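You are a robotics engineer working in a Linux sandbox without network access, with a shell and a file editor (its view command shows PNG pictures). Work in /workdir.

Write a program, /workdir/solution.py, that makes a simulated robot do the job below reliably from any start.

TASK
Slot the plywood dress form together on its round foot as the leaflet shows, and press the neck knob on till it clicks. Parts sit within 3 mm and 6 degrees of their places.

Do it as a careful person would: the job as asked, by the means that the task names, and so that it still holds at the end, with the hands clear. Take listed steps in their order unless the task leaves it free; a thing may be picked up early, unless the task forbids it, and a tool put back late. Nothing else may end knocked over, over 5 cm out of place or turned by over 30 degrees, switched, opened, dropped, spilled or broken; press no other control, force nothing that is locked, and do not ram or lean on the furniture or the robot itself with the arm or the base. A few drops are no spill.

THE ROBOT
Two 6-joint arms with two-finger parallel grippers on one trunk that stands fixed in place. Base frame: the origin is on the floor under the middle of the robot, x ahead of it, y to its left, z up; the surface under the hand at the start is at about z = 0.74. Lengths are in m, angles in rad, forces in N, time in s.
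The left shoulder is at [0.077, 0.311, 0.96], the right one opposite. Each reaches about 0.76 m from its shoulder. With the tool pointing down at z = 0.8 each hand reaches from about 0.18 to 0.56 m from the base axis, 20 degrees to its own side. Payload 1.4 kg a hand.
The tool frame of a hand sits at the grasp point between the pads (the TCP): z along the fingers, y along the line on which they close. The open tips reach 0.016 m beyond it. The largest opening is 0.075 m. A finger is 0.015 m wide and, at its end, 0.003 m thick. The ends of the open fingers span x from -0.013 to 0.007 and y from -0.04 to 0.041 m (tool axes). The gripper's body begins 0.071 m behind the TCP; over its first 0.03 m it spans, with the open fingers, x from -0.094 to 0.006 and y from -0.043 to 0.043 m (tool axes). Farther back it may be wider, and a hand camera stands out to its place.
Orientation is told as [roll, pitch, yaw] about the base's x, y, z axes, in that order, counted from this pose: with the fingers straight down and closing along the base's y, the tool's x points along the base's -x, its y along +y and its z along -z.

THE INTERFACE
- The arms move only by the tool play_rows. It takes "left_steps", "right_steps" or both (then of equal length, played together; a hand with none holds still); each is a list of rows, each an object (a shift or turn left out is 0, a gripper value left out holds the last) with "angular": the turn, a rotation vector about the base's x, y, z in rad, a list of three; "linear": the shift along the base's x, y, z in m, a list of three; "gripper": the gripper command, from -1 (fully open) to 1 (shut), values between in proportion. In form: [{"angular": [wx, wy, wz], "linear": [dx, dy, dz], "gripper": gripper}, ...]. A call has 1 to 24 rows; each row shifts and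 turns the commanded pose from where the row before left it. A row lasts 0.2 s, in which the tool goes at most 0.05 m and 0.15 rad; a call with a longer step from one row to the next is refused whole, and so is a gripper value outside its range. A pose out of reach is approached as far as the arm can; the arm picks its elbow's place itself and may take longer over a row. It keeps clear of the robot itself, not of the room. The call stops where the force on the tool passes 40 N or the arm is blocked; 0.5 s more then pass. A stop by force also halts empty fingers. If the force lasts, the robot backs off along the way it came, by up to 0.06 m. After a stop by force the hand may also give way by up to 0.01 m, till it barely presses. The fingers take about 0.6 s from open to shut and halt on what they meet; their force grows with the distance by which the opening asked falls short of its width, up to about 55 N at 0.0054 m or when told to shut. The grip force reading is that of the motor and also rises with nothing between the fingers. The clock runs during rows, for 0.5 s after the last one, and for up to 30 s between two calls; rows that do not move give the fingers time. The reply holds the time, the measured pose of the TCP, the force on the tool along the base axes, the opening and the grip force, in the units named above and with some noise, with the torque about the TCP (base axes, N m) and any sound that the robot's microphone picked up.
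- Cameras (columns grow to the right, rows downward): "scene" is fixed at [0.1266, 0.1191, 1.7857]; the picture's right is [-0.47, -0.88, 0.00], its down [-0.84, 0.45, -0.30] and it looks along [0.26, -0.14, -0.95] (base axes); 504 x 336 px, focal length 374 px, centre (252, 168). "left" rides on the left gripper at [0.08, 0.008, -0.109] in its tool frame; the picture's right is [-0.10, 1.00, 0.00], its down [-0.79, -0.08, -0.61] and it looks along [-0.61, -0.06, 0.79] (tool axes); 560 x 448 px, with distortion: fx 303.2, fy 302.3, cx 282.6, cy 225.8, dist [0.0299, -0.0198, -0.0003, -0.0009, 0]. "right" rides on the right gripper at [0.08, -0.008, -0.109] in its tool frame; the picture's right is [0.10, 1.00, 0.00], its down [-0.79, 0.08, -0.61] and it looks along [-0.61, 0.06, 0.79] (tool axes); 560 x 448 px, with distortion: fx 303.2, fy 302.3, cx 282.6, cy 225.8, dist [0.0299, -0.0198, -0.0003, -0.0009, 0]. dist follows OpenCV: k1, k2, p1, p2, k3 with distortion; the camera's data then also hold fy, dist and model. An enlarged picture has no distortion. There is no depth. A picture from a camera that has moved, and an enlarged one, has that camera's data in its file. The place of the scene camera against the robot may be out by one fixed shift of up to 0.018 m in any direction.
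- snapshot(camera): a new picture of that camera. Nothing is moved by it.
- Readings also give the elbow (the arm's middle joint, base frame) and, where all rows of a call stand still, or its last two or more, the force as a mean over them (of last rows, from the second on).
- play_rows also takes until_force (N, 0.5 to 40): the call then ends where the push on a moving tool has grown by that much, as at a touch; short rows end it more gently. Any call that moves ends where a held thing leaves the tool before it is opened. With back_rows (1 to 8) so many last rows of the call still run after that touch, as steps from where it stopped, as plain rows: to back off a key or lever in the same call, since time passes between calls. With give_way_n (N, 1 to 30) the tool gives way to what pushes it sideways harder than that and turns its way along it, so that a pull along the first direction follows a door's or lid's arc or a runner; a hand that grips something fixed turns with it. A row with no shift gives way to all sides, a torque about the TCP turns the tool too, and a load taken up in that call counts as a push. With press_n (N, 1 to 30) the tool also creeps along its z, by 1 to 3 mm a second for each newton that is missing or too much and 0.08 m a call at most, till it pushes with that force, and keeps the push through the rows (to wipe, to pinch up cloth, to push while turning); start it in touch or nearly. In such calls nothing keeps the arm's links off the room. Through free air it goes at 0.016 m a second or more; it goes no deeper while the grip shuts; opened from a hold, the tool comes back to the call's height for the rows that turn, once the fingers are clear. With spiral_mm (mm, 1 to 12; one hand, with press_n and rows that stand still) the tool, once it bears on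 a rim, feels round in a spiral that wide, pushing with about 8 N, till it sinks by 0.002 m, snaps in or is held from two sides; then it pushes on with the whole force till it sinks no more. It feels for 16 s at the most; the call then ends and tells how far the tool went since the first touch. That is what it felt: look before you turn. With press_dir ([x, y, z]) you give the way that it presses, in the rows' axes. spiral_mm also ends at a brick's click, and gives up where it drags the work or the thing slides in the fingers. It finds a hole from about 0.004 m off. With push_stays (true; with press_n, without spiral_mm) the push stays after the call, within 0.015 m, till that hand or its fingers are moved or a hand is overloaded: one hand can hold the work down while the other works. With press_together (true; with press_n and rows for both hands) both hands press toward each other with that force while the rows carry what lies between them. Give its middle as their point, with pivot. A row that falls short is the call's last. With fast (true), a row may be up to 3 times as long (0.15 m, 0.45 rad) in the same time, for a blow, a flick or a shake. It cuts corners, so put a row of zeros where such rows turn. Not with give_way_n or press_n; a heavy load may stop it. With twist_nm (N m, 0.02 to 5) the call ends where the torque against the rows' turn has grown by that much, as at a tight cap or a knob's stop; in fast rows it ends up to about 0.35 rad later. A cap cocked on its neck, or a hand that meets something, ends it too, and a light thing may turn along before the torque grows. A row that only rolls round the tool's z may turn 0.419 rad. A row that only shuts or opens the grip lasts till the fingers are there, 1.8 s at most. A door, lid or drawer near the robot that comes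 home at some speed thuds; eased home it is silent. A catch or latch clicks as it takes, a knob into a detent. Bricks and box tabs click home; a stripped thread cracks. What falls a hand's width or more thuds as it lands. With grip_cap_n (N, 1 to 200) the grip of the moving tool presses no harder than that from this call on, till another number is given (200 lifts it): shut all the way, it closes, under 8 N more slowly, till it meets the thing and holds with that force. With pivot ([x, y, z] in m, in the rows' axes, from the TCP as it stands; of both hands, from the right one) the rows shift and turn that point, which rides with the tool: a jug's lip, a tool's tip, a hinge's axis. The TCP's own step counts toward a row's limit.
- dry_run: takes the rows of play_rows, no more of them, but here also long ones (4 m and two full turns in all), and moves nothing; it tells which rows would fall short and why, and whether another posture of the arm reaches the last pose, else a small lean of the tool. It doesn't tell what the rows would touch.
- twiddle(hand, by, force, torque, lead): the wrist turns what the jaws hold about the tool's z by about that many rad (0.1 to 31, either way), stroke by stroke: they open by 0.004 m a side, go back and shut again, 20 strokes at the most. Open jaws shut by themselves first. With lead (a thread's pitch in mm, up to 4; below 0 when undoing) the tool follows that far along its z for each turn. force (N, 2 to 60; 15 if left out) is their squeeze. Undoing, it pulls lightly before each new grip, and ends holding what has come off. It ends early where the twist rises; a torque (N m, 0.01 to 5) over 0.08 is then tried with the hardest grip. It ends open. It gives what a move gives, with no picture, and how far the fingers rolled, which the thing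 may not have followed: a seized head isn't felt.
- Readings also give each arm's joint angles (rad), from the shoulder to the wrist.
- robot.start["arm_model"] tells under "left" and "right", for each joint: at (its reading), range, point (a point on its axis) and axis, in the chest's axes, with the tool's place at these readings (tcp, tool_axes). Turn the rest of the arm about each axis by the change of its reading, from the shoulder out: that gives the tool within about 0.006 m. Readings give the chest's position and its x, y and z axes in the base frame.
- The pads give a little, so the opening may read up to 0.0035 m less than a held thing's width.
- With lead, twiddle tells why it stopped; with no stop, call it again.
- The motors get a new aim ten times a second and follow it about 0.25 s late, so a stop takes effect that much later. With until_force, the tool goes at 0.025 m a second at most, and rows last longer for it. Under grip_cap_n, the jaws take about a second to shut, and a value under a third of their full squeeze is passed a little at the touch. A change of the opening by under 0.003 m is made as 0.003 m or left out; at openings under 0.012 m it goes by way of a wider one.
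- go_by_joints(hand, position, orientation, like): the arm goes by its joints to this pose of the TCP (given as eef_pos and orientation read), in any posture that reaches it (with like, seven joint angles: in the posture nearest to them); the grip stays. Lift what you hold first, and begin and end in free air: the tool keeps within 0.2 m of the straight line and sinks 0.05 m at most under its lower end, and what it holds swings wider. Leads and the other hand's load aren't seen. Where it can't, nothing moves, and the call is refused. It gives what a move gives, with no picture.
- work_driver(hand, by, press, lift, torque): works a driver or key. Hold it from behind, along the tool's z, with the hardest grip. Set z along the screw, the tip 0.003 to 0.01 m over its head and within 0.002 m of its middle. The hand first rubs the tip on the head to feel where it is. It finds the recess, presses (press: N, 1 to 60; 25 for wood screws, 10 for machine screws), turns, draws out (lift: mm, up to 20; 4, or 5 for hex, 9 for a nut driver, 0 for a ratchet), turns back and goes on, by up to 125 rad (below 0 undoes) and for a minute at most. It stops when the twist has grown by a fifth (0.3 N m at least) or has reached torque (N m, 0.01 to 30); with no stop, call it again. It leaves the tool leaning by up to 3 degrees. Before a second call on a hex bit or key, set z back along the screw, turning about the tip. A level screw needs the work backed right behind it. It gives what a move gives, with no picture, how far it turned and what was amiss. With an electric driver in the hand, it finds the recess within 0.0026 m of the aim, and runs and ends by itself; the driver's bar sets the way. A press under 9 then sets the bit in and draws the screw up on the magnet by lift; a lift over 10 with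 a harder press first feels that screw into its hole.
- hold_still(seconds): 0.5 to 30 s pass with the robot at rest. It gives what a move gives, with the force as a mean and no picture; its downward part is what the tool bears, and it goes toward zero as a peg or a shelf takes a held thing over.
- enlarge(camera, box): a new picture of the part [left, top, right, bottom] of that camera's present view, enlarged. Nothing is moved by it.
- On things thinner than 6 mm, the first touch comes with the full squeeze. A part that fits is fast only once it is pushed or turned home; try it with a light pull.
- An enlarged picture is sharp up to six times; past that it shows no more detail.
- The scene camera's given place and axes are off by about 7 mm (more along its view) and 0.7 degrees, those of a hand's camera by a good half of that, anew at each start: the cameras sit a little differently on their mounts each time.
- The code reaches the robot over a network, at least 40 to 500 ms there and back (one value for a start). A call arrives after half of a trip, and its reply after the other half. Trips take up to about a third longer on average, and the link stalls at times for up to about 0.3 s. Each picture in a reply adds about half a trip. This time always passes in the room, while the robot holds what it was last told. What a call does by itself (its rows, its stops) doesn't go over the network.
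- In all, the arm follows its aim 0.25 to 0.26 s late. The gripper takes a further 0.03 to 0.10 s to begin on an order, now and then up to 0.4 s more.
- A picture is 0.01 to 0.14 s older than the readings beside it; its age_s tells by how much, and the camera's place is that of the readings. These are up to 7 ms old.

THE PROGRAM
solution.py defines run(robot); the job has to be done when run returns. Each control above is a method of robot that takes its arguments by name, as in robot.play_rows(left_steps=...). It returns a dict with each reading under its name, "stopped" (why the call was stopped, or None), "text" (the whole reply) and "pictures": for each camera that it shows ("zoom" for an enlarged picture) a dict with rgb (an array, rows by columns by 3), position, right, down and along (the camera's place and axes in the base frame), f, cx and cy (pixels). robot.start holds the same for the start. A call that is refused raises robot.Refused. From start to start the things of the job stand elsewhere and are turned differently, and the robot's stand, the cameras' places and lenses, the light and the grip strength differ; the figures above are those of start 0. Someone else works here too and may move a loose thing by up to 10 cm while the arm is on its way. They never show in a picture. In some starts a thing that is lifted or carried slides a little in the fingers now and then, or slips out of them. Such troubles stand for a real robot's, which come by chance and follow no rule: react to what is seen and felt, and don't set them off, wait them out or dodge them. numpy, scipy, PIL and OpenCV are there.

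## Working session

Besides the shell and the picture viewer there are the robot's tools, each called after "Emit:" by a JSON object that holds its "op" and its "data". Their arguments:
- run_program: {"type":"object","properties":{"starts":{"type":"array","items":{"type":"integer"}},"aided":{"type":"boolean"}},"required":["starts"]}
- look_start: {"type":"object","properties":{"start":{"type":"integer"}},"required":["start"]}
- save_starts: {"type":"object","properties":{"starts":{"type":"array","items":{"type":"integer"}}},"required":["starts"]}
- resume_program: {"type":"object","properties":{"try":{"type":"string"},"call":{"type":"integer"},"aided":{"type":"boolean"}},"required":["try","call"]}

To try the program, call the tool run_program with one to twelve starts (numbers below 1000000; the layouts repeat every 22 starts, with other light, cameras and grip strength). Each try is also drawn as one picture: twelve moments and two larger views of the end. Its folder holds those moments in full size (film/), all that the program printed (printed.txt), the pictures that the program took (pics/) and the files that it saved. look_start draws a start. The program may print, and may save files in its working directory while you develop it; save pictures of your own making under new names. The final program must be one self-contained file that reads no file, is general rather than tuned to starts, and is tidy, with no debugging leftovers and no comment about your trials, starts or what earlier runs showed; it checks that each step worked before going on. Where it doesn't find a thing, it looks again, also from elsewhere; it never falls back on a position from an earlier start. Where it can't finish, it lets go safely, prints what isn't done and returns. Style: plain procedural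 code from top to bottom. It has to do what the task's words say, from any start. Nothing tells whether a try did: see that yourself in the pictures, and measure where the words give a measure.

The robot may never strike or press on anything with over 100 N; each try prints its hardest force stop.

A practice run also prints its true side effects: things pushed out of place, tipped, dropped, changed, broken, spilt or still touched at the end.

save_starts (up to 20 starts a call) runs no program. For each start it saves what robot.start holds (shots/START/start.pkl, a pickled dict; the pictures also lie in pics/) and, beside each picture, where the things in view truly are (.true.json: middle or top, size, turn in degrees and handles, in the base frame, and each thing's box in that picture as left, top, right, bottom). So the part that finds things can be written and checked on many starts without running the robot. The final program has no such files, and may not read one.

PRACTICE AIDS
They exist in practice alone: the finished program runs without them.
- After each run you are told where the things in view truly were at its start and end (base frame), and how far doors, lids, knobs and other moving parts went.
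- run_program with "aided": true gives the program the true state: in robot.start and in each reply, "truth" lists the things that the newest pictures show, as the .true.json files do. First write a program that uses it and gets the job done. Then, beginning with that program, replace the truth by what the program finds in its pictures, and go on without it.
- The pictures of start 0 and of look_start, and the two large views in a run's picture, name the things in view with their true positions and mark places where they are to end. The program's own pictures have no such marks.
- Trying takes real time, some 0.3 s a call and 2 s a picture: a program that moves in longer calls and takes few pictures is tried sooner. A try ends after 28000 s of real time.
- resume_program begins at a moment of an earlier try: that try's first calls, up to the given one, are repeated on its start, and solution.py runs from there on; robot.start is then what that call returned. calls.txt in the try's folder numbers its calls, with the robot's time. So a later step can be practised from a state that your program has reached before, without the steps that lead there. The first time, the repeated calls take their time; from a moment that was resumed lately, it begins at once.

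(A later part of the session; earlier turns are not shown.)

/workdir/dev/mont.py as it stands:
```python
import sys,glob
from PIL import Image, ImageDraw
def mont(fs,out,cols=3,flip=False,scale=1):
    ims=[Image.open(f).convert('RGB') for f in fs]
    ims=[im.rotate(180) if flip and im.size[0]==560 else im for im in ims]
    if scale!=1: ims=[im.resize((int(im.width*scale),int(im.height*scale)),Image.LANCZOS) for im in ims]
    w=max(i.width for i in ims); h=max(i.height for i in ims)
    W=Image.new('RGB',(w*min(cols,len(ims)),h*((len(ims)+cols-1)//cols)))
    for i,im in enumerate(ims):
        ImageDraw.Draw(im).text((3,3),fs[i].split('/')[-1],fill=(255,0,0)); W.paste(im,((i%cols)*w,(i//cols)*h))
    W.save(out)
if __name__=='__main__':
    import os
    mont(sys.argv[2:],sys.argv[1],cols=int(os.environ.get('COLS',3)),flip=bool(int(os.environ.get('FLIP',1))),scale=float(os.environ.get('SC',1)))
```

```bash
cd /workdir/dev; cat src/h_*.py src/i_*.py src/j_*.py
```

```text
# ---------------------------------------------------------------- seats and grips

# In the leaflet's order: what each part sits on, how high and turned how far, and the heights above
# that seat at which it is lined up anew because another pair of edges is about to meet.
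SEATS = {
    'short skirt': ('foot', -12, 0, (16, 6, 0)),
    'tall skirt': ('short skirt', 0, 90, (106, 85, 61, 38, 16, 0)),
    'large hoop': ('tall skirt', 28, 0, (103, 28, 9, 0)),
    'middle hoop': ('tall skirt', 54, 0, (77, 26, 9, 0)),
    'small hoop': ('tall skirt', 78, 0, (53, 24, 9, 0)),
    'wide bodice': ('tall skirt', 102, 90, (28, 16, 0)),
    'narrow bodice': ('wide bodice', 24, 90, (68, 44, 28, 0)),
    'knob': ('wide bodice', 76, 0, (16, 2)),
}
# The point between the pads as its distance from the part's axis and its height, and the width there.
HOLDS = {'short skirt': (0, 68, 58), 'tall skirt': (0, 117, 26), 'wide bodice': (0, 86.5, 16),
         'narrow bodice': (0, 61.5, 16), 'large hoop': (47.8, 3, 12), 'middle hoop': (36.8, 3, 12),
         'small hoop': (0, 3, 64), 'knob': (0, 11, 26)}
HOVER = 0.010
PITCHES = range(-100, 101, 5)


def symmetry(name):
    """The least turn about its own axis that leaves a part as good as it was."""
    return 180 if name in PANELS else 90 if name == 'foot' else 0.01


def variants(name, T):
    step = max(symmetry(name), 10)
    return [T @ pose(turn(Z, angle)) for angle in np.arange(0, 360, step)]


def nearest_variant(name, T, near):
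    """The pose T turned about its axis, as far as the part's symmetry allows, toward another."""
    R = T[:3, :3].T @ near[:3, :3]
    angle = np.degrees(np.arctan2(R[1, 0] - R[0, 1], R[0, 0] + R[1, 1]))
    return T @ pose(turn(Z, angle - wrapped(angle, symmetry(name))))


def seat_of(world, name):
    base, height, angle, _ = SEATS[name]
    below = where(world, base) if base == 'foot' or base in world['seated'] else seat_of(world, base)
    seat = below @ pose(turn(Z, angle), Z * height * MM)
    return nearest_variant('foot', seat, where(world, name)) if base == 'foot' and name in things(world) else seat


def seats_for(world, name):
    return variants('foot' if SEATS[name][0] == 'foot' else name, seat_of(world, name))


def hover_of(name):
    return SEATS[name][3][0] * MM + HOVER


def open_width(name):
    return min(WIDEST, (HOLDS[name][2] + 22) * MM)


def grips(name, pitches):
    """Poses of the tool in a part's frame, by pitch and side; the fingers always close across the part's axis."""
    radius, height, _ = HOLDS[name]
    return {(pitch, side): pose(tool_axes(90, pitch), np.array([side, 0, height]) * MM - tool_axes(90, pitch) @ PAD)
            for pitch in pitches for side in {radius, -radius}}


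def off_the_floor(around, balls, T):
    """The tool's pose raised till the fingertips just reach what a low part lies on."""
    gap = clearance(around, balls[balls[:, 2] > 0], T) if T[2, 3] < TABLE + 0.03 else 1
    return shifted(T, Z * np.clip(-gap, 0, 7 * MM))


def ease(world, hand, around, balls, T, lift):
    """From 0 to 1, how well a hand can be at this pose and on the way straight up from it."""
    margin = min(joints_for(world, hand, shifted(T, Z * height))[1] for height in (0, lift))
    if margin < 0.004:
        return 0
    gap = min(clearance(around, balls, shifted(T, Z * height)) for height in (0.005, 0.015, 0.03, lift))
    reach, room = np.tanh(margin / 0.02), np.tanh(max(gap, 0) / 0.004)
    return 0.8 * min(reach, room) + 0.2 * reach * room


def ways_to_hold(world, name, poses, opening, lift, pitches, hands=HANDS):
    """For each hand and grip, the easiest way of holding the part at one of these poses: its ease and the tool's pose."""
    ways, balls = {}, gripper_balls(opening)
    on_blocks = name in HOOPS and TABLE + 0.012 < poses[0][2, 3] < TABLE + 0.022
    blocks = wrapped(heading_of(where(world, 'hoop board')[:3, 0]), 90) if 'hoop board' in things(world) else 0
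    for hand in hands:
        around = surroundings(world, hand, [name])
        for key, G in grips(name, pitches).items():
            tools = [T @ G for T in poses if (T @ G)[2, 2] < 0.3 and abs((T @ G)[2, 1]) < 0.3]
            tools = [T for T in tools if not on_blocks or abs(wrapped(heading_of(T[:3, 1]) - 90 - blocks, 180)) < 12]
            tools = [off_the_floor(around, balls, T) for T in tools if arm_joints(hand, T)[1] > -0.01]
            marks = [ease(world, hand, around, balls, T, lift) * (1 - abs(T[2, 1])) for T in tools]
            if max(marks, default=0) > 0.1:
                ways[hand, key] = max(marks), tools[np.argmax(marks)]
    return ways


def ways_to_take(world, name, pitches, T=None):
    return ways_to_hold(world, name, variants(name, where(world, name) if T is None else T), open_width(name), 0.04, pitches)


def ways_to_seat(world, name, seats, pitches, hands=HANDS):
    return ways_to_hold(world, name, seats, (HOLDS[name][2] + 2) * MM, hover_of(name), pitches, hands)


def best_way(taking, seating):
    """The way of taking a part that serves best at its seat too, and a mark from 0 to 1 for it."""
    marks = {way: (0.9 * min(taking[way][0], seating[way][0]) + 0.1 * max(taking[way][0], seating[way][0]))
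             / (1 + abs(way[1][0] - 42) / 80) for way in taking if way in seating}
    return max(marks, key=marks.get, default=None), max(marks.values(), default=0)


def askew(name, axes):
    """How many degrees a part with these axes is from lying so that it can be taken well."""
    tilt = np.degrees(np.arccos(np.clip(axes[2, 1 if name in PANELS else 2], -1, 1)))
    return min(tilt, abs(tilt - (90 if name == 'knob' else 180)))


def lying(name, axes, spot):
    """The pose of a part with these axes that lies on a spot."""
    return pose(axes, spot - axes @ middle_of(name) * [1, 1, 0] - Z * (SHAPES[name]['edges'][:, :3] @ axes[2]).min())


# ---------------------------------------------------------------- handling

def tool_for(world, hand, name, T):
    """The tool's pose that brings the part it holds to this pose."""
    return T @ inverse(relative(world, hand, name)[0])


def take(world, hand, name, tool):
    """Come down on a part under the hand's own camera and shut the fingers on it."""
    G = inverse(where(world, name)) @ tool
    set_fingers(world, hand, open_width(name))
    travel(world, hand, shifted(tool, Z * 0.04))
    for height in (0.02, 0):
        for _ in range(3):
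            if name not in look(world, hand, [name], things(world) if height else ()):
                raise Setback(f'the {name} is not where it was')
            goal = shifted(nearest_variant(name, where(world, name), tool @ inverse(G)) @ G, Z * height)
            if np.linalg.norm((goal - where(world, hand))[:2, 3]) < 0.004:
                break
            settle(world, hand, shifted(goal, Z * 0.02), 1.5)
        nudge(world, hand, goal, 0.007)
    if name not in HOOPS and look(world, hand, [name]):
        goal = nearest_variant(name, where(world, name), tool @ inverse(G)) @ G
    settle(world, hand, goal, 1)
    width = set_fingers(world, hand, 0)
    if not -5 < width / MM - HOLDS[name][2] < 3:
        set_fingers(world, hand, open_width(name))
        raise Setback(f'the fingers did not close on the {name} as they should')


def pick(world, hand, name, tool):
    """Take a part, lift it clear and see how it sits in the fingers."""
    take(world, hand, name, tool)
    attach(world, name, hand)
    world['P'] += 1.5 ** 2 * unrest(world, name)
    world['racked'].discard(name)
    rise(world, hand, 0.04)
    look(world, hand, [name])


def watch(world, hand, name):
    """Look at a part and the form beneath it with the other hand's camera and with the holder's."""
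    base, form = SEATS[name][0], ['foot', *world['seated']]
    above = min(where(world, name)[2, 3], seat_of(world, name)[2, 3] + SEATS[name][3][0] * MM) - 0.06
    sights = [look(world, each, [name, base], form, above) for each in (other_hand(hand), hand)]
    return any(name in seen and len(seen) > 1 for seen in sights)


def misfit(world, name):
    """A part's seat, its height above it and its distance from the seat's axis in mm, and the angle between them."""
    T = where(world, name)
    seat = nearest_variant(name, seat_of(world, name), T)
    offset = (inverse(seat) @ T)[:3, 3] / MM
    return seat, offset[2], np.hypot(*offset[:2]), apart(seat, T)[1]


def bring(world, hand, name, seat):
    """Carry a part to hover over its seat, and bring the other hand's camera to watch."""
    top = hover_of(name)
    travel(world, hand, tool_for(world, hand, name, shifted(seat, Z * top)))
    heading = heading_of(where(world, hand)[:3, 1]) - 90
    face_spot(world, other_hand(hand), seat[:3, 3] + Z * (top / 2 + 0.02), 0.27, (25, 40, 15)[world['setbacks'] % 3],
              [heading + 60 * HANDS[hand], heading + 120 * HANDS[hand]], top)


def lower(world, hand, name):
    """Lower a part into its seat stop by stop; where it jams, draw it back and line it up anew."""
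    stops, level, goes, jams, rows = SEATS[name][3], 0, 0, 0, []
    while jams < 6:
        if not watch(world, hand, name):
            raise Setback(f'the {name} cannot be seen over the form')
        seat, height, aside, angle = misfit(world, name)
        print('LOWER', name, level, stops[level], f'h {height:.1f} aside {aside:.2f} angle {angle:.2f}')
        if level and height > stops[level] + 3:
            play(world, hand, undone(rows))
            level, goes, jams = level - 1, 0, jams + 1
            continue
        if level == len(stops) - 1:
            return
        goes += 1
        if (level or goes > 1) and aside < 0.8 and angle < 0.8 or goes > (1 if level else 4):
            level, goes = level + 1, 0
            goal = tool_for(world, hand, name, seat @ pose(place=Z * (stops[level] - (level == len(stops) - 1)) * MM))
            rows = nudge(world, hand, goal, 0.005, until_force=20)
        else:
            goal = tool_for(world, hand, name, seat @ pose(place=Z * stops[level] * MM))
            settle(world, hand, goal, 1 if level else 0.6, relative(world, hand, name)[0][:3, 3])
    raise Setback(f'the {name} would not go into its seat')


def let_go(world, hand, name, parent, lift):
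    attach(world, name, parent)
    set_fingers(world, hand, (HOLDS[name][2] + (5 if HOLDS[name][0] else 14)) * MM)
    world['P'] += unrest(world, name)
    rise(world, hand, lift)


def set_down(world, hand, name):
    """Lay a part on a free spot, turned so that a new grip can bring it to its seat."""
    G, around, balls = relative(world, hand, name)[0], surroundings(world, hand), gripper_balls(open_width(name))
    seating, options = ways_to_seat(world, name, seats_for(world, name), PITCHES[::2]), []
    for spot in free_spots(world, hand, radius_of(name))[:12:2]:
        for heading in range(-120, 121, 20):
            turned = [tool_axes(heading, pitch) @ G[:3, :3] for pitch in range(-45, 50, 3)]
            for axes in sorted((R for R in turned if askew(name, R) < 14), key=lambda R: askew(name, R)):
                T = lying(name, axes, spot)
                tool = off_the_floor(around, balls, T @ inverse(G))
                mark = ease(world, hand, around, balls, tool, 0.04)
                if mark > 0.4:
                    onward = best_way(ways_to_take(world, name, {key[0] for _, key in seating}, T), seating)[1]
                    options.append((onward + mark / 5 - askew(name, axes) / 100, tool))
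                    break
        if any(mark > 0.6 for mark, _ in options):
            break
    if not options:
        raise Setback(f'there is no way to lay the {name} down')
    mark, tool = max(options, key=lambda option: option[0])
    print('SETDOWN', name, round(mark, 2), tool[:3, 3], heading_of(tool[:3, 1]) - 90, np.degrees(np.arccos(-tool[2, 2])))
    travel(world, hand, shifted(tool, Z * 0.03))
    nudge(world, hand, shifted(tool, -Z * MM), 0.004)
    let_go(world, hand, name, None, 0.05)
    loosen(world, name, (5, 5, 5, 3, 3, 1))
    if name not in look(world, hand, [name]):
        forget(world, name)


def turn_form(world):
    """Turn the foot by its top panel, as little as will do, so that all further panels can be brought to it."""
    handle, pitches = [name for name in world['seated'] if name in PANELS][-1], range(20, 71, 10)
    taking = {name: ways_to_take(world, name, pitches) for name in PANELS if name in things(world) and name not in world['seated']}
    taking = {name: ways or {(hand, (50, 0)): (1, None) for hand in HANDS} for name, ways in taking.items()}
    holding, options = ways_to_take(world, handle, range(30, 61, 10)), []
    for angle in sorted(range(-48, 49, 4), key=abs):
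        move = swivel(where(world, 'foot')[:3, 3], angle)
        worst = min(best_way(ways, ways_to_seat(world, name, [move @ T for T in seats_for(world, name)], pitches,
                                                {hand for hand, _ in ways}))[1] for name, ways in taking.items())
        mark, hand, tool = max(((min(mark, 50 * joints_for(world, hand, shifted(move @ T, Z * 0.04))[1]), hand, T)
                                for (hand, _), (mark, T) in holding.items()), key=lambda way: way[0], default=(0, None, None))
        toll = abs(angle) / 300 + 0.25 * (abs(world['turned'] + angle) > 26) + 0.15
        options.append((min(worst, 3 * mark) - toll if angle else worst, angle, hand, tool))
        if options[-1][0] > 0.55:
            break
    print('TURN', [(round(float(o[0]), 2), o[1]) for o in options])
    _, angle, hand, tool = max(options, key=lambda option: option[0])
    if angle:
        take(world, hand, handle, tool)
        start, foot = where(world, hand), where(world, 'foot')
        moves = [swivel(foot[:3, 3], part) for part in np.linspace(0, angle, abs(angle) // 2 + 1)]
        play(world, hand, follow([aim_for(world, hand, move @ start) for move in moves], 0.01))
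        world['local']['foot'], world['turned'] = moves[-1] @ foot, world['turned'] + angle
        loosen(world, 'foot', (0, 0, 2, 2, 2, 0))
        let_go(world, hand, handle, SEATS[handle][0], 0.04)
        if handle not in look(world, hand, [handle, 'foot'], world['seated']):
            raise Setback('the form is not where it was turned to')
        go_home(world)


def press_knob(world):
    """Grip the knob where it rests on the neck and press it straight down, harder each time, till it clicks."""
    go_home(world)
    ways = ways_to_take(world, 'knob', range(20, 71, 5))
    if not ways:
        raise Setback('there is no grip for pressing the knob')
    hand, grip = max(ways, key=lambda way: ways[way][0] - way[1][0] / 80)
    print('PRESS', hand, grip, ways[hand, grip][0])
    take(world, hand, 'knob', ways[hand, grip][1])
    for force in (18, 23, 29):
        joints = arm_joints(hand, world['told'][hand])[0]
        rows = follow([arm_chain(hand, joints + pressing(hand, joints) * part)[2] for part in np.linspace(0, force, 12)], 0.045)
        heard = str(play(world, hand, rows + [{}] + undone(rows)).get('heard'))
        if 'snap' in heard or 'click' in heard:
            world['clicked'] = True
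            break
    let_go(world, hand, 'knob', SEATS['knob'][0], 0.04)
    if not world['clicked']:
        raise Setback('the knob did not click')


# ---------------------------------------------------------------- the job

def fetch(world, name):
    """Pick a part up with a grip that serves at its seat, or else with one by which it can be laid down better."""
    go_home(world)
    if name in PANELS and world['seated']:
        turn_form(world)
    taking = ways_to_take(world, name, PITCHES)
    way, mark = best_way(taking, ways_to_seat(world, name, seats_for(world, name), {key[0] for _, key in taking}))
    if mark < 0.2:
        taking = ways_to_take(world, name, range(-145, 146, 5))
        way = max(taking, key=lambda way: taking[way][0] - abs(abs(way[1][0]) - 90) / 100, default=None)
    if way is None:
        raise Setback(f'there is no way to take the {name}')
    print('PLAN', name, way, round(mark, 2), round(taking[way][0], 2), 'heading', round(heading_of(taking[way][1][:3, 1]) - 90), 'tilt', round(np.degrees(np.arccos(where(world, name)[2, 2]))))
    pick(world, way[0], name, taking[way][1])


def fit(world, hand, name):
    """Seat the part that a hand holds; where its grip does not allow that, lay it down."""
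    go_home(world)
    seats, around, balls = seats_for(world, name), surroundings(world, hand), gripper_balls((HOLDS[name][2] + 2) * MM)
    marks = [ease(world, hand, around, balls, tool_for(world, hand, name, T), hover_of(name)) for T in seats]
    print('FIT', name, round(max(marks), 2))
    if max(marks) < 0.1:
        return set_down(world, hand, name)
    bring(world, hand, name, seats[np.argmax(marks)])
    lower(world, hand, name)
    let_go(world, hand, name, SEATS[name][0], SEATS[name][3][0] * MM if name in HOOPS else 0.04)
    if not watch(world, hand, name) or not sits(world, name):
        attach(world, name, None)
        raise Setback(f'the {name} did not stay in its seat')
    print('SEATED', name, np.array(misfit(world, name)[1:]))
    world['seated'].append(name)


def sits(world, name):
    _, height, aside, angle = misfit(world, name)
    return height < (3.5 if name == 'knob' and not world['clicked'] else 2) and aside < 2.5 and angle < 4


def inspect(world):
    """Look at the form from both sides; returns the parts that were seen in their seats."""
    seen = set()
    for hand in HANDS:
        if not held_by(world, hand):
            go_home(world)
            spot = middle(world, 'foot') + Z * 0.08
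            face_spot(world, hand, spot, 0.3, 25, [azimuth(hand, spot)])
            seen |= look(world, hand, ['foot', *world['seated']])
    return {name for name in seen if name == 'foot' or sits(world, name)}


def recover(world, name):
    """Draw the hands back from whatever they were at, and find out anew where the form and the part are."""
    for hand in HANDS:
        if held_by(world, hand):
            _, height, aside, _ = misfit(world, name)
            rise(world, hand, max(0, hover_of(name) - height * MM) * (aside < 30))
        elif clearance(surroundings(world, hand), hand_balls(world, hand), where(world, hand)) < 0.02:
            rise(world, hand, 0.04)
    seen = inspect(world)
    if 'foot' not in seen and not world['seated']:
        forget(world, 'foot')
    if name in things(world) and not world['parent'][name]:
        hand = 'left' if middle(world, name)[1] > 0 else 'right'
        go_home(world)
        face_spot(world, hand, middle(world, name), 0.3, 45, [azimuth(hand, middle(world, name)) / 2])
        if name not in look(world, hand, [name]):
            forget(world, name)


def advance(world, name):
    """Do the next thing that brings a part nearer to its seat."""
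    if 'foot' not in things(world):
        search(world, 'foot')
    elif name not in things(world):
        search(world, name)
    elif name in world['seated']:
        press_knob(world)
    elif world['parent'][name] in HANDS:
        fit(world, world['parent'][name], name)
    else:
        fetch(world, name)


def run(robot):
    world, troubled = new_world(robot), False
    wake_up(world)
    survey(world)
    for _ in range(70):
        name = next((name for name in SEATS if name not in world['seated']), 'knob')
        if world['clicked'] or world['setbacks'] > 5:
            break
        try:
            if troubled:
                troubled = False
                recover(world, name)
            advance(world, name)
        except (Setback, robot.Refused) as setback:
            print('SETBACK', setback)
            troubled, world['setbacks'] = True, world['setbacks'] + 1
    if world['clicked']:
        print('DONE', set(SEATS) - inspect(world))
    go_home(world)
```

```bash
cd /workdir; cat dev/off.py dev/show.py dev/ed.py dev/t8.py; ls runs
```

```text
# offline helpers
import pickle,sys,time,types,os,glob
sys.path.insert(0,'/workdir/dev'); import core as S
from core import *
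np.set_printoptions(precision=2, suppress=True, linewidth=200)
def load(run,n):
    w,pic,src=pickle.load(open(f'/workdir/runs/{run}/w{n:03d}.pkl','rb'))
    v=make_view(pic,src+' camera'*(src in HANDS),w['lens'][src]['white'] if 'lens' in w else w['white'].get(src,0))
    return w,v
def draw(v,items,scale=2,flip=True,crop=None):
    im=cv2.resize(v['rgb'],None,fx=scale,fy=scale,interpolation=cv2.INTER_CUBIC)
    for pts,col in items:
        for u,vv in (project(v,pts)+0.5)*scale-0.5: cv2.circle(im,(int(u*16),int(vv*16)),12,col,-1,cv2.LINE_AA,4)
    if crop is not None:
        c=(project(v,crop)*scale); a=np.maximum(c.min(0).astype(int)-30,0); b=c.max(0).astype(int)+30
        im=im[a[1]:b[1],a[0]:b[0]]
    return im[::-1,::-1] if flip else im
def save(path,*ims):
    h=max(i.shape[0] for i in ims)
    cv2.imwrite(path,np.hstack([np.pad(i,((0,h-i.shape[0]),(0,0),(0,0))) for i in ims])[:,:,::-1])
def edge_score(v,name,T,racked,others,sel=None):
    """mean closeness of model edges to picture edges after a pose fit"""
    E=visible(v,name,T,racked,others)[0]
    if len(E)<20: return 0,T
    cov=about(np.eye(4),middle_of(name),(2,2,2,3,3,3))
    seen,_,sup=fit_edges(v,E,T,np.zeros(6),cov)
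    P=apply(seen,E[:,:3]); fin=max(0.8,0.22*MM*v['f']/P[:,2].mean())
    off,sure=edge_offsets(v,project(v,P),edge_normals(seen,E)[0],fin)
    return np.mean(sure*np.exp(-0.5*(off/fin/0.7)**2)),seen
def refit(name,make,p,steps,cases,rounds=3):
    p=dict(p)
    def sc(q,upd=False):
        SHAPES[name]=make(**q); r=[edge_score(c[0],name,*c[1:]) for c in cases]
        if upd:
            for c,x in zip(cases,r): c[1]=x[1]
        return np.mean([x[0] for x in r])
    best=sc(p,True); print('start',best)
    for it in range(rounds):
        for k,s in steps.items():
            s=s/2**it
            for d in (s,-s):
                moved=False
                while True:
                    q={**p,k:p[k]+d}; x=sc(q)
                    if x<=best: break
                    p,best,moved=q,x,True
                if moved: break
        best=sc(p,True); print(round(best,3),{k:round(x,2) for k,x in p.items()})
    return p
import sys; sys.path.insert(0,'/workdir/dev')
from off import *
run=sys.argv[1]; sc=float(sys.argv[2]); names=sys.argv[3].split(','); ims=[]
for n in map(int,sys.argv[4:]):
    w,v=load(run,n); it=[]
    for name in names:
        T,D=relative(w,v['camera'],name); o=screens(w,v['camera'],name)
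        m=measure(v,name,T,D@(w['P']+9*unrest(w,name))@D.T,name in w['racked'],o)
        if 'pose' not in m: continue
        E=visible(v,name,m['pose'],name in w['racked'],o)[0]
        it.append((apply(m['pose'],E[:,:3]),(0,0,255)))
        print(n,name,round(m['support'],2),'sd',np.degrees(np.sqrt(np.diag(m['noise'])[:3])),np.sqrt(np.diag(m['noise'])[3:])*1000)
    ims.append(draw(v,it,sc,crop=np.concatenate([i[0] for i in it])))
save('/tmp/a.png',*ims)
def sub(p,*pairs):
    p='/workdir/dev/'+(p if '.' in p else __import__('glob').glob('/workdir/dev/src/'+p+'_*')[0][13:])
    s=open(p).read()
    for a,b in pairs:
        if isinstance(a,tuple): a=s[s.index(a[0]):s.index(a[1],s.index(a[0])+1) if a[1] else len(s)]
        assert a in s,(p,a); s=s.replace(a,b)
    open(p,'w').write(s)
def _test(robot):
    world = _resume(robot, '019_start13', 62)
    for hand, step in (('right', [0, 0, -0.01]), ('left', [0, -0.01, 0]), ('left', [0, 0, 0.01]), ('left', [0, 0.01, 0])):
        r = robot.dry_run(**{hand + '_steps': [{'linear': step}] * 6}); _print(hand, step, list(r), r['text'][:700])
002_start0
003_start1
003_start10
003_start13
003_start19
003_start3
004_start0
005_start0
006_start0
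007_start0
007_start5
007_start8
008_start0
008_start1
009_start0
010_start0
011_start0
012_start0
013_start0
014_start0
015_start0
016_start0
017_start0
018_start0
019_start0
019_start1
019_start13
019_start2
019_start3
019_start7
020_start13
```

```bash
cd /workdir/runs; ls 019_start7 | grep -v '^[vw][0-9]' ; grep -n -E "SETBACK|SETDOWN|PLAN|SEATED|DONE|PRESS|FIT|TURN" 019_start7/printed.txt | cut -c1-220
```

```text
calls.txt
film
film.png
pics
printed.txt
solution.py
wend.pkl
62:PLAN short skirt ('left', (40, 0)) 0.97 1.0 heading 16 tilt 0
82:FIT short skirt 1.0
535:SETBACK the short skirt would not go into its seat
543:FIT short skirt 1.0
592:SEATED short skirt [-0.    0.25  0.3 ]
595:TURN [(0.89, 0)]
596:PLAN tall skirt ('left', (45, 0)) 0.95 1.0 heading 14 tilt 0
612:FIT tall skirt 0.99
691:SEATED tall skirt [0.27 0.25 0.11]
694:PLAN large hoop ('right', (45, -47.8)) 0.86 0.96 heading 7 tilt 0
707:FIT large hoop 0.53
783:SEATED large hoop [0.11 0.09 0.21]
786:PLAN middle hoop ('right', (50, 36.8)) 0.72 0.96 heading 2 tilt 0
801:FIT middle hoop 0.58
1113:SETBACK the middle hoop would not go into its seat
1123:FIT middle hoop 0.6
1213:SEATED middle hoop [-0.21  0.32  0.23]
1216:PLAN small hoop ('right', (40, 0)) 0.94 0.96 heading 7 tilt 0
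1229:FIT small hoop 0.99
1385:SEATED small hoop [0.02 0.59 0.07]
1388:TURN [(0.89, 0)]
1389:PLAN wide bodice ('left', (40, 0)) 0.97 1.0 heading 17 tilt 0
1405:FIT wide bodice 1.0
1480:SEATED wide bodice [-0.02  0.44  0.12]
1483:TURN [(0.86, 0)]
1484:PLAN narrow bodice ('left', (45, 0)) 0.89 1.0 heading 16 tilt 0
1501:FIT narrow bodice 0.85
1580:SEATED narrow bodice [0.13 0.35 0.4 ]
1583:PLAN knob ('right', (-130, 0)) 0 0.95 heading 66 tilt 180
1599:FIT knob 0
1611:SETDOWN knob 1.02 [ 0.36 -0.02  0.76] -40.000000000000014 38.99999999999995
1619:PLAN knob ('right', (45, 0)) 0.88 0.93 heading -220 tilt 92
1638:SETBACK the fingers did not close on the knob as they should
1679:PLAN knob ('right', (45, 0)) 0.89 0.92 heading -222 tilt 91
1700:FIT knob 0.97
1750:SEATED knob [1.36 0.28 0.4 ]
1753:PRESS left (30, 0) 0.9840182820666112
1795:DONE set()
1798:[v83] SETBACK the short skirt would not go into its seat
1799:[v176] SETBACK the middle hoop would not go into its seat
1800:[v251] SETDOWN knob 1.02 [ 0.36 -0.02  0.76] -40.000000000000014 38.99999999999995
1801:[v255] SETBACK the fingers did not close on the knob as they should
1802:[v276] DONE set()
```

```bash
cd /workdir/runs; for r in 019_start0 019_start2; do echo == $r; grep -n -E "SETBACK|SETDOWN|PLAN|SEATED|DONE|PRESS|FIT|TURN" $r/printed.txt | cut -c1-220; done
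```

```text
== 019_start0
27:PLAN short skirt ('left', (40, 0)) 0.97 0.99 heading -7 tilt 0
48:FIT short skirt 1.0
95:SEATED short skirt [0.07 0.3  0.14]
98:TURN [(0.0, 0), (-0.16, -4), (-0.16, 4), (-0.18, -8), (-0.18, 8), (-0.19, -12), (0.38, 12), (-0.2, -16), (0.54, 16), (-0.22, -20), (0.59, 20)]
120:PLAN tall skirt ('left', (50, 0)) 0.87 1.0 heading -6 tilt 0
135:FIT tall skirt 0.96
308:SETBACK the tall skirt would not go into its seat
316:FIT tall skirt 0.92
435:SEATED tall skirt [-0.    0.22  0.06]
438:PLAN large hoop ('right', (45, -47.8)) 0.85 0.96 heading 6 tilt 0
451:FIT large hoop 0.85
537:SEATED large hoop [-0.08  1.24  0.07]
540:PLAN middle hoop ('right', (50, 36.8)) 0.71 0.96 heading 6 tilt 0
556:FIT middle hoop 0.68
635:SEATED middle hoop [0.03 0.78 0.12]
638:PLAN small hoop ('right', (40, 0)) 0.94 0.96 heading -4 tilt 0
651:FIT small hoop 1.0
753:SEATED small hoop [0.04 0.79 0.18]
756:TURN [(0.8, 0)]
757:PLAN wide bodice ('left', (40, 0)) 0.97 1.0 heading -5 tilt 0
772:FIT wide bodice 1.0
856:SEATED wide bodice [0.14 0.26 0.38]
859:TURN [(0.77, 0)]
860:PLAN narrow bodice ('left', (55, 0)) 0.79 1.0 heading -6 tilt 0
873:SETBACK the fingers did not close on the narrow bodice as they should
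901:TURN [(0.77, 0)]
902:PLAN narrow bodice ('left', (55, 0)) 0.78 1.0 heading -6 tilt 0
917:FIT narrow bodice 0.9
982:SEATED narrow bodice [-0.04  0.4   1.08]
985:PLAN knob ('right', (40, 0)) 0.87 0.88 heading 0 tilt 4
1002:FIT knob 0.93
1052:SEATED knob [1.43 0.52 0.63]
1055:PRESS left (30, 0) 0.982672909301721
1097:DONE set()
1100:[v59] SETBACK the tall skirt would not go into its seat
1101:[v152] SETBACK the fingers did not close on the narrow bodice as they should
1102:[v188] DONE set()
== 019_start2
30:PLAN short skirt ('left', (40, 0)) 0.97 1.0 heading 10 tilt 0
48:FIT short skirt 1.0
246:SEATED short skirt [0.21 0.12 0.39]
249:TURN [(0.79, 0)]
250:PLAN tall skirt ('left', (55, 0)) 0.83 1.0 heading 9 tilt 0
266:FIT tall skirt 0.97
392:SEATED tall skirt [0.11 0.44 0.4 ]
395:PLAN large hoop ('right', (45, 47.8)) 0.85 0.96 heading 2 tilt 0
408:FIT large hoop 0.81
599:SEATED large hoop [0.14 0.58 0.24]
602:PLAN middle hoop ('right', (50, 36.8)) 0.72 0.96 heading 2 tilt 0
617:FIT middle hoop 0.7
723:SEATED middle hoop [0.37 0.26 0.04]
726:PLAN small hoop ('right', (40, 0)) 0.94 0.96 heading 2 tilt 0
741:FIT small hoop 1.0
847:SEATED small hoop [0.01 0.69 0.01]
850:TURN [(0.79, 0)]
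851:PLAN wide bodice ('left', (45, 0)) 0.95 1.0 heading 10 tilt 0
867:FIT wide bodice 0.97
952:SEATED wide bodice [0.26 0.11 0.22]
955:TURN [(0.77, 0)]
956:PLAN narrow bodice ('left', (60, 0)) 0.77 1.0 heading 10 tilt 0
972:FIT narrow bodice 0.93
1112:SEATED narrow bodice [-0.05  0.5   0.99]
1115:PLAN knob ('right', (40, 0)) 0.83 0.85 heading -17 tilt 1
1120:SETBACK the knob is not where it was
1166:PLAN knob ('right', (45, 0)) 0.89 0.93 heading 6 tilt 5
1181:FIT knob 0.93
1251:SEATED knob [1.42 0.61 1.02]
1254:PRESS left (40, 0) 0.9817772053833801
1299:DONE set()
1302:[v191] SETBACK the knob is not where it was
1303:[v215] DONE set()
```

```bash
cd /workdir/runs; sed -n 1583,1700p 019_start7/printed.txt | cut -c1-230; ls 019_start7/pics | head -5;  ls 019_start7/pics | wc -l; ls 019_start7/film
```

```text
PLAN knob ('right', (-130, 0)) 0 0.95 heading 66 tilt 180
   play right 1 rows [0. 0. 0.] -0.28 at [ 295.2 -417.3  990.4] F [0.7, 0.8, 1.2] open 0.0476   
   play right 16 rows [  63.99  228.69 -187.29]  at [ 357.7 -189.5  804.4] F [0.4, -0.3, -2.0] open 0.0476   
-- view 247 right f=1032 call 668 t=648
   saw  knob n1 sup 0.99 col 0.79 share 1.00 off [ 0.03 -0.37  2.61] [-0.9   1.03  0.16]
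   saw  hoop board n2 sup 0.69 col 1.00 share 0.25 off [-0.29  0.03 -0.19] [2.35 0.75 0.4 ]
   play right 4 rows [  1.69   1.3  -21.44]  at [ 359.8 -188.5  782.8] F [0.0, -0.3, 2.2] open 0.0476   
-- view 248 right f=1223 call 670 t=650
   saw  knob n1 sup 0.98 col 0.61 share 1.00 off [-0.04  0.05  0.55] [-0.29  0.33  0.69]
   play right 3 rows [ -0.54   0.46 -20.73]  at [ 359.7 -187.8  762.8] F [0.3, -1.3, 1.4] open 0.0476   
-- view 249 right f=1218 call 672 t=651
   saw  knob n1 sup 0.98 col 0.54 share 1.00 off [0.44 0.14 0.76] [-0.85 -0.11 -0.12]
   play right 1 rows [0. 0. 0.] 1.0 at [ 358.7 -187.6  762. ] F [0.6, -0.1, 0.0] open 0.0244   
   play right 6 rows [ 0.47 -0.02 40.41]  at [ 358.7 -186.7  799.5] F [0.1, 0.0, -1.6] open 0.0244   
-- view 250 right f=1152 call 675 t=654
   saw  knob n1 sup 1.00 col 0.73 share 0.74 off [ 0.2  -0.23 -0.02] [ 1.42  0.29 -0.16]
FIT knob 0
-- view 251 scene f=609 call 676 t=658
   saw  foot n2 sup 0.80 col 0.16 share 0.38 off [0.31 0.11 0.2 ] [ 1.22 14.22  0.08]
   MISS short skirt n2 sup 0.15 col 1.00 share 0.13 off [ 0.56  0.03 -0.27] [ 0.06 -0.81  0.01]
   saw  tall skirt n2 sup 0.88 col 0.70 share 0.12 off [2.51 0.52 1.07] [-0.28 -0.6   1.33]
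   saw  large hoop n1 sup 1.15 col 0.81 share 0.62 off [0.16 0.02 0.28] [  1.24  -0.41 -12.29]
   saw  middle hoop n1 sup 1.07 col 0.77 share 0.62 off [ 0.49 -0.57  0.8 ] [-0.87 -0.58 -0.82]
   saw  small hoop n1 sup 1.14 col 1.00 share 0.73 off [-0.26 -0.26 -0.22] [-0.    0.19 -1.5 ]
   saw  wide bodice n2 sup 0.71 col 1.00 share 0.54 off [-0.05  0.08  0.76] [ 0.07 -0.52  0.55]
   MISS narrow bodice n2 sup 0.58 col 0.91 share 0.73 off [0.04 0.33 0.33] [ 0.09 -0.96 -0.54]
   saw  panel board n1 sup 1.00 col 0.95 share 0.63 off [-0.64  0.75  0.28] [ 0.96  0.86 -6.63]
   saw  hoop board n1 sup 0.99 col 0.98 share 0.87 off [ 0.34 -0.43 -0.05] [ 0.41 -0.19 -8.25]
SETDOWN knob 1.02 [ 0.36 -0.02  0.76] -40.000000000000014 38.99999999999995
   play right 24 rows [ -4.58 163.88  -9.24]  at [356.7 -23.6 793.6] F [-4.9, -2.1, 0.8] open 0.0244   
   play right 9 rows [ -2.61   1.14 -34.26]  at [354.5 -22.6 768.3] F [-0.7, -0.7, 4.3] open 0.0244   
   play right 1 rows [0. 0. 0.] -0.06666666666666665 at [357.8 -19.1 768.7] F [-0.3, 0.7, 4.2] open 0.0402   
   play right 8 rows [ 0.21 -0.33 50.1 ]  at [351.5 -22.7 806. ] F [1.8, 1.1, -0.9] open 0.0402   
-- view 252 right f=1354 call 681 t=671
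   saw  knob n1 sup 0.91 col 0.73 share 1.00 off [-1.01 -0.31 -9.82] [-0.69 -2.19 -3.53]
   play right 25 rows [ -62.29 -397.9   185.95]  at [ 290.7 -420.2  994.4] F [1.8, -1.2, 0.9] open 0.0402   
PLAN knob ('right', (45, 0)) 0.88 0.93 heading -220 tilt 92
   play right 1 rows [0. 0. 0.] -0.28 at [ 290.4 -420.5  994.3] F [-0.1, 0.2, -0.2] open 0.0482   
   play right 39 rows [  53.53  398.96 -189.07]  at [343.2 -21.1 805.6] F [0.0, 0.6, 1.7] open 0.0482   
-- view 253 right f=1353 call 687 t=682
   saw  knob n1 sup 1.00 col 0.92 share 1.00 off [ 0.37 -0.42  1.1 ] [-3.97  5.86  1.93]
   play right 4 rows [ -0.82   1.42 -23.36]  at [342.2 -20.8 782.8] F [0.0, -1.6, 1.4] open 0.0482   
-- view 254 right f=1353 call 689 t=684
   saw  knob n1 sup 1.00 col 0.93 share 1.00 off [0.34 0.18 0.69] [-3.06  3.72  0.37]
   play right 4 rows [ -0.54   1.66 -22.29]  at [342.9 -19.2 774.3] F [-2.7, -4.9, 7.3] open 0.048   
-- view 255 right f=1354 call 691 t=685
   saw  knob n1 sup 0.99 col 0.92 share 1.00 off [0.45 0.13 0.39] [-2.13  3.61 -0.  ]
   play right 5 rows [ -1.05   0.63 -15.03]  at [343.9 -18.5 775.6] F [-3.8, -6.0, 13.3] open 0.0476   
   play right 5 rows [ -2.02  -0.15 -16.26]  at [343.8 -18.6 775. ] F [-6.0, -7.1, 17.9] open 0.0476   
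   play right 5 rows [ -1.52  -0.08 -12.49]  at [343.6 -18.4 774.2] F [-6.2, -9.7, 23.9] open 0.0472   
   play right 5 rows [ -1.35  -0.28 -11.81]  at [343.5 -18.7 773.2] F [-8.6, -9.7, 27.3] open 0.0472   
   play right 5 rows [-0.94 -0.06 -8.23]  at [343.8 -18.7 772.3] F [-8.3, -11.1, 30.4] open 0.047   
   play right 5 rows [-1.11 -0.08 -7.67]  at [343.8 -18.9 771.1] F [-9.2, -12.8, 34.1] open 0.0468   
   play right 1 rows [0. 0. 0.] 1.0 at [353.1 -12.7 780. ] F [0.4, 2.4, 0.3] open 0.0 stopped in row 1 (right hand): the force on the tool passed its limit at 40 N (the readings are from after the stop); the commanded pose is now 
   play right 1 rows [0. 0. 0.] -0.28 at [348.4 -16.8 779.1] F [-1.2, -1.4, 3.4] open 0.0472  ['stops so far: 1, the hardest at 40 N'] ['stops so far']
SETBACK the fingers did not close on the knob as they should
   play right 6 rows [ 0.51 -0.57 40.11]  at [352.6 -11.3 808. ] F [-0.1, 1.0, -0.3] open 0.0476  ['stops so far: 1, the hardest at 40 N'] ['stops so far']
   play right 38 rows [ -60.18 -407.25  184.28]  at [ 292.8 -418.8  993.7] F [3.1, -1.8, 2.2] open 0.0476  ['stops so far: 1, the hardest at 40 N'] ['stops so far']
   play left 1 rows [0. 0. 0.] -1.0 at [286.2 421.2 990.5] F [0.5, 0.8, -0.2] open 0.075  ['stops so far: 1, the hardest at 40 N'] ['stops so far']
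   play left 24 rows [  69.95 -283.92  -76.59]  at [356.  137.9 913.9] F [0.7, 1.2, 0.2] open 0.075  ['stops so far: 1, the hardest at 40 N'] ['stops so far']
-- view 256 left f=490 call 705 t=697
   saw  foot n1 sup 0.93 col 0.85 share 0.40 off [ 0.12 -0.07  0.24] [3.62 0.92 0.8 ]
   saw  short skirt n3 sup 0.70 col 0.50 share 0.26 off [ 1.31  1.36 -0.23] [-0.25 -0.57 -1.17]
   saw  tall skirt n3 sup 0.85 col 0.43 share 0.25 off [ 1.38 -0.7  -0.  ] [-0.14 -0.37 -0.77]
   saw  large hoop n1 sup 1.05 col 0.96 share 0.63 off [ 0.5   0.2  -0.49] [-0.72 -0.54 -0.07]
   saw  middle hoop n1 sup 1.04 col 0.98 share 0.66 off [-0.02  0.47 -0.34] [ 0.83 -0.43  0.15]
   saw  small hoop n1 sup 0.93 col 1.00 share 0.73 off [ 0.11  0.24 -0.13] [-0.2  -0.71 -0.25]
   saw  wide bodice n2 sup 0.89 col 0.98 share 0.62 off [1.02 1.23 1.07] [ 1.46 -1.49 -0.37]
   saw  narrow bodice n1 sup 0.91 col 0.90 share 0.52 off [0.4  0.2  0.47] [-0.4   0.12 -0.27]
   play left 23 rows [-65.57 284.79  74.93]  at [289.9 421.7 988.4] F [1.8, -0.3, 0.4] open 0.075  ['stops so far: 1, the hardest at 40 N'] ['stops so far']
   play right 1 rows [0. 0. 0.] -1.0 at [ 292.5 -418.1  993.8] F [-0.4, 0.2, -0.1] open 0.0746  ['stops so far: 1, the hardest at 40 N'] ['stops so far']
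   play right 29 rows [ 74.26 401.83 -72.41]  at [367.7 -18.2 923.9] F [-2.0, -2.4, 0.3] open 0.0746  ['stops so far: 1, the hardest at 40 N'] ['stops so far']
-- view 257 right f=497 call 710 t=704
   saw  foot n1 sup 0.89 col 0.56 share 0.37 off [-0.14  0.21  0.05] [ 1.37 -3.82 -0.15]
   saw  short skirt n3 sup 0.79 col 1.00 share 0.22 off [-0.07 -0.03  0.04] [-0.12 -0.    0.25]
   saw  tall skirt n1 sup 0.97 col 0.47 share 0.26 off [ 0.2  -0.28  1.62] [ 0.25 -0.5  -0.37]
   saw  large hoop n1 sup 1.07 col 0.86 share 0.55 off [ 0.05  0.13 -0.04] [ 0.87  0.14 -0.52]
   saw  middle hoop n1 sup 0.99 col 0.99 share 0.58 off [-0.08 -0.   -0.14] [ 0.28  0.77 -0.33]
   saw  small hoop n3 sup 0.81 col 1.00 share 0.69 off [-0.14 -0.62 -0.27] [ 1.11 -0.31 -0.28]
   saw  wide bodice n1 sup 0.88 col 1.00 share 0.49 off [0.2  0.07 0.01] [ 0.32 -0.14 -0.3 ]
   saw  narrow bodice n1 sup 0.99 col 0.99 share 0.68 off [0.19 0.08 2.07] [-0.18 -0.65 -0.47]
   play right 29 rows [ -75.57 -401.7    67.96]  at [ 291.7 -418.9  988.6] F [-1.2, 1.0, -1.5] open 0.0746  ['stops so far: 1, the hardest at 40 N'] ['stops so far']
   play right 35 rows [-48.68 370.03 -96.52]  at [242.5 -48.8 894.9] F [-1.2, -1.4, 0.3] open 0.0746  ['stops so far: 1, the hardest at 40 N'] ['stops so far']
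-- view 258 right f=1360 call 715 t=711
   MISS knob n3 sup 0.05 col 0.41 share 1.00 off [-1.03  3.91  0.46] [25.89 11.6   5.45]
   play left 1 rows [-0.53 -0.27 -0.1 ]  at [290.2 422.1 988.8] F [-1.1, 0.1, -0.4] open 0.075  ['stops so far: 1, the hardest at 40 N'] ['stops so far']
   play right 6 rows [11.96  3.38 29.35]  at [254.7 -45.2 923. ] F [-1.2, -0.5, -1.9] open 0.0746  ['stops so far: 1, the hardest at 40 N'] ['stops so far']
-- view 259 right f=515 call 718 t=713
   saw  foot n1 sup 0.96 col 0.68 share 0.38 off [-0.02 -0.12 -0.07] [ 1.37 -0.79  0.84]
   MISS short skirt n2 sup 0.52 col 1.00 share 0.14 off [ 0.12  0.   -0.07] [ 0.05  0.12 -0.01]
   saw  large hoop n1 sup 1.02 col 0.90 share 0.54 off [0.07 0.15 0.08] [ 0.8  -0.26 -0.68]
   saw  middle hoop n1 sup 0.93 col 1.00 share 0.37 off [ 0.23 -0.19  0.07] [-0.45  0.13  0.41]
   saw  panel board n1 sup 0.88 col 1.00 share 0.11 off [-0.25 -0.09 -0.16] [-0.12  0.55 -0.42]
   saw  hoop board n1 sup 0.99 col 0.97 share 0.40 off [-0.3   0.12 -0.02] [-1.43  0.43 -0.1 ]
   FOUND knob [(0.0, 0.0, 0.0), (0.71, 0.68, 0.42), (0.0, 0.0, 0.0), (0.0, 0.0, 0.0), (0.0, 0.0, 0.0), (0.0, 0.0, 0.0), (0.8, 0.88, 1.0), (0.0, 0.0, 0.0)] 2.3s [381.5   18.41 754.89] 91
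   play right 33 rows [  37.65 -373.81   69.26]  at [ 291.9 -418.1  991.3] F [0.6, 0.4, -0.6] open 0.0746  ['stops so far: 1, the hardest at 40 N'] ['stops so far']
PLAN knob ('right', (45, 0)) 0.89 0.92 heading -222 tilt 91
   play right 1 rows [0. 0. 0.] -0.28 at [ 292.  -418.   991.4] F [0.3, -0.3, -0.9] open 0.0476  ['stops so far: 1, the hardest at 40 N'] ['stops so far']
   play right 38 rows [  84.06  440.17 -191.82]  at [376.5  21.9 801.5] F [-1.8, -4.5, -0.1] open 0.0476  ['stops so far: 1, the hardest at 40 N'] ['stops so far']
-- view 260 right f=1354 call 724 t=727
   saw  knob n1 sup 1.00 col 0.91 share 1.00 off [-2.28  0.31 -2.87] [ 1.34 -2.63 -1.25]
   play right 4 rows [  1.63   1.22 -23.93]  at [378.1  23.5 779.1] F [-0.2, -0.8, 1.1] open 0.0476  ['stops so far: 1, the hardest at 40 N'] ['stops so far']
-- view 261 right f=1353 call 726 t=728
   saw  knob n1 sup 1.00 col 0.97 share 1.00 off [-0.18 -0.24  0.32] [ 0.08 -0.51  1.12]
   play right 4 rows [ -0.79   0.97 -21.65]  at [377.8  23.8 770.9] F [-2.3, -4.2, 6.7] open 0.0472  ['stops so far: 1, the hardest at 40 N'] ['stops so far']
-- view 262 right f=1353 call 728 t=730
   saw  knob n1 sup 0.97 col 0.96 share 1.00 off [-0.11 -0.23  0.3 ] [ 1.05 -0.39  0.57]
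   play right 5 rows [ -0.68   1.3  -13.78]  at [379.3  24.8 772.7] F [-2.8, -4.0, 10.6] open 0.0472  ['stops so far: 1, the hardest at 40 N'] ['stops so far']
   play right 5 rows [ -2.15   0.23 -15.57]  at [379.   24.7 771.8] F [-5.9, -7.9, 15.8] open 0.0468  ['stops so far: 1, the hardest at 40 N'] ['stops so far']
   play right 5 rows [ -1.47   0.24 -11.73]  at [379.1  24.2 770.3] F [-6.1, -9.7, 18.3] open 0.0468  ['stops so far: 1, the hardest at 40 N'] ['stops so far']
   play right 5 rows [ -1.53   0.61 -10.52]  at [378.6  24.4 769.7] F [-6.2, -9.8, 22.1] open 0.0464  ['stops so far: 1, the hardest at 40 N'] ['stops so far']
   play right 5 rows [-0.84  0.32 -7.53]  at [378.5  24.6 769. ] F [-7.2, -12.0, 25.0] open 0.0464  ['stops so far: 1, the hardest at 40 N'] ['stops so far']
   play right 5 rows [-0.77  0.18 -7.1 ]  at [378.6  24.6 768.5] F [-8.7, -14.3, 28.9] open 0.0462  ['stops so far: 1, the hardest at 40 N'] ['stops so far']
   play right 1 rows [0. 0. 0.] 1.0 at [383.5  32.8 767.5] F [-3.8, -3.6, 23.3] open 0.0226  ['stops so far: 1, the hardest at 40 N'] ['stops so far']
   play right 6 rows [ 0.47 -0.64 40.07]  at [383.7  30.7 770.3] F [-1.6, 2.6, 8.9] open 0.0216  ['stops so far: 1, the hardest at 40 N'] ['stops so far']
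-- view 263 right f=1266 call 737 t=735
   saw  knob n3 sup 0.94 col 0.94 share 0.53 off [-1.16 -1.05 -5.22] [  5.42 -10.19   2.84]
FIT knob 0.97
000_left.json
000_left.png
000_right.json
000_right.png
000_scene.json
558
00_0s.png
01_50s.png
02_104s.png
03_147s.png
04_203s.png
05_283s.png
06_443s.png
07_612s.png
08_753s.png
09_882s.png
10_1099s.png
11_1234s.png
```

```bash
cd /workdir/runs/019_start7; FLIP=0 COLS=4 SC=0.7 python3 /workdir/dev/mont.py /tmp/m.png v251.jpg v252.jpg v253.jpg v254.jpg v255.jpg v257.jpg v259.jpg v260.jpg v261.jpg v262.jpg v263.jpg v264.jpg
```

```text
(no output)
```

View /tmp/m.png

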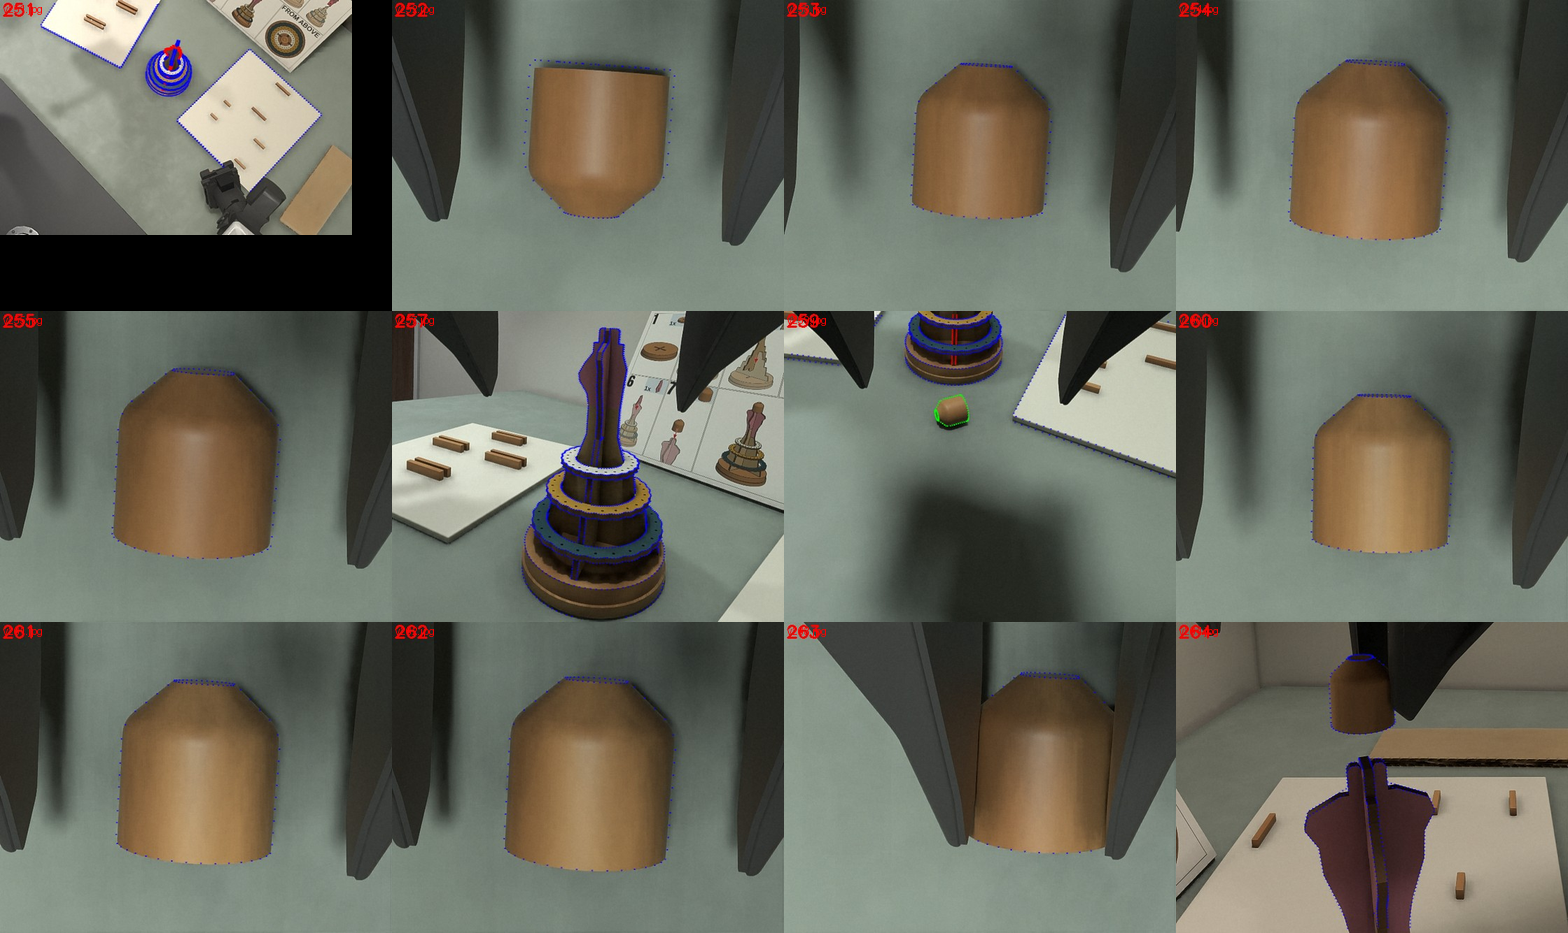

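View /workdir/runs/019_start7/film.png

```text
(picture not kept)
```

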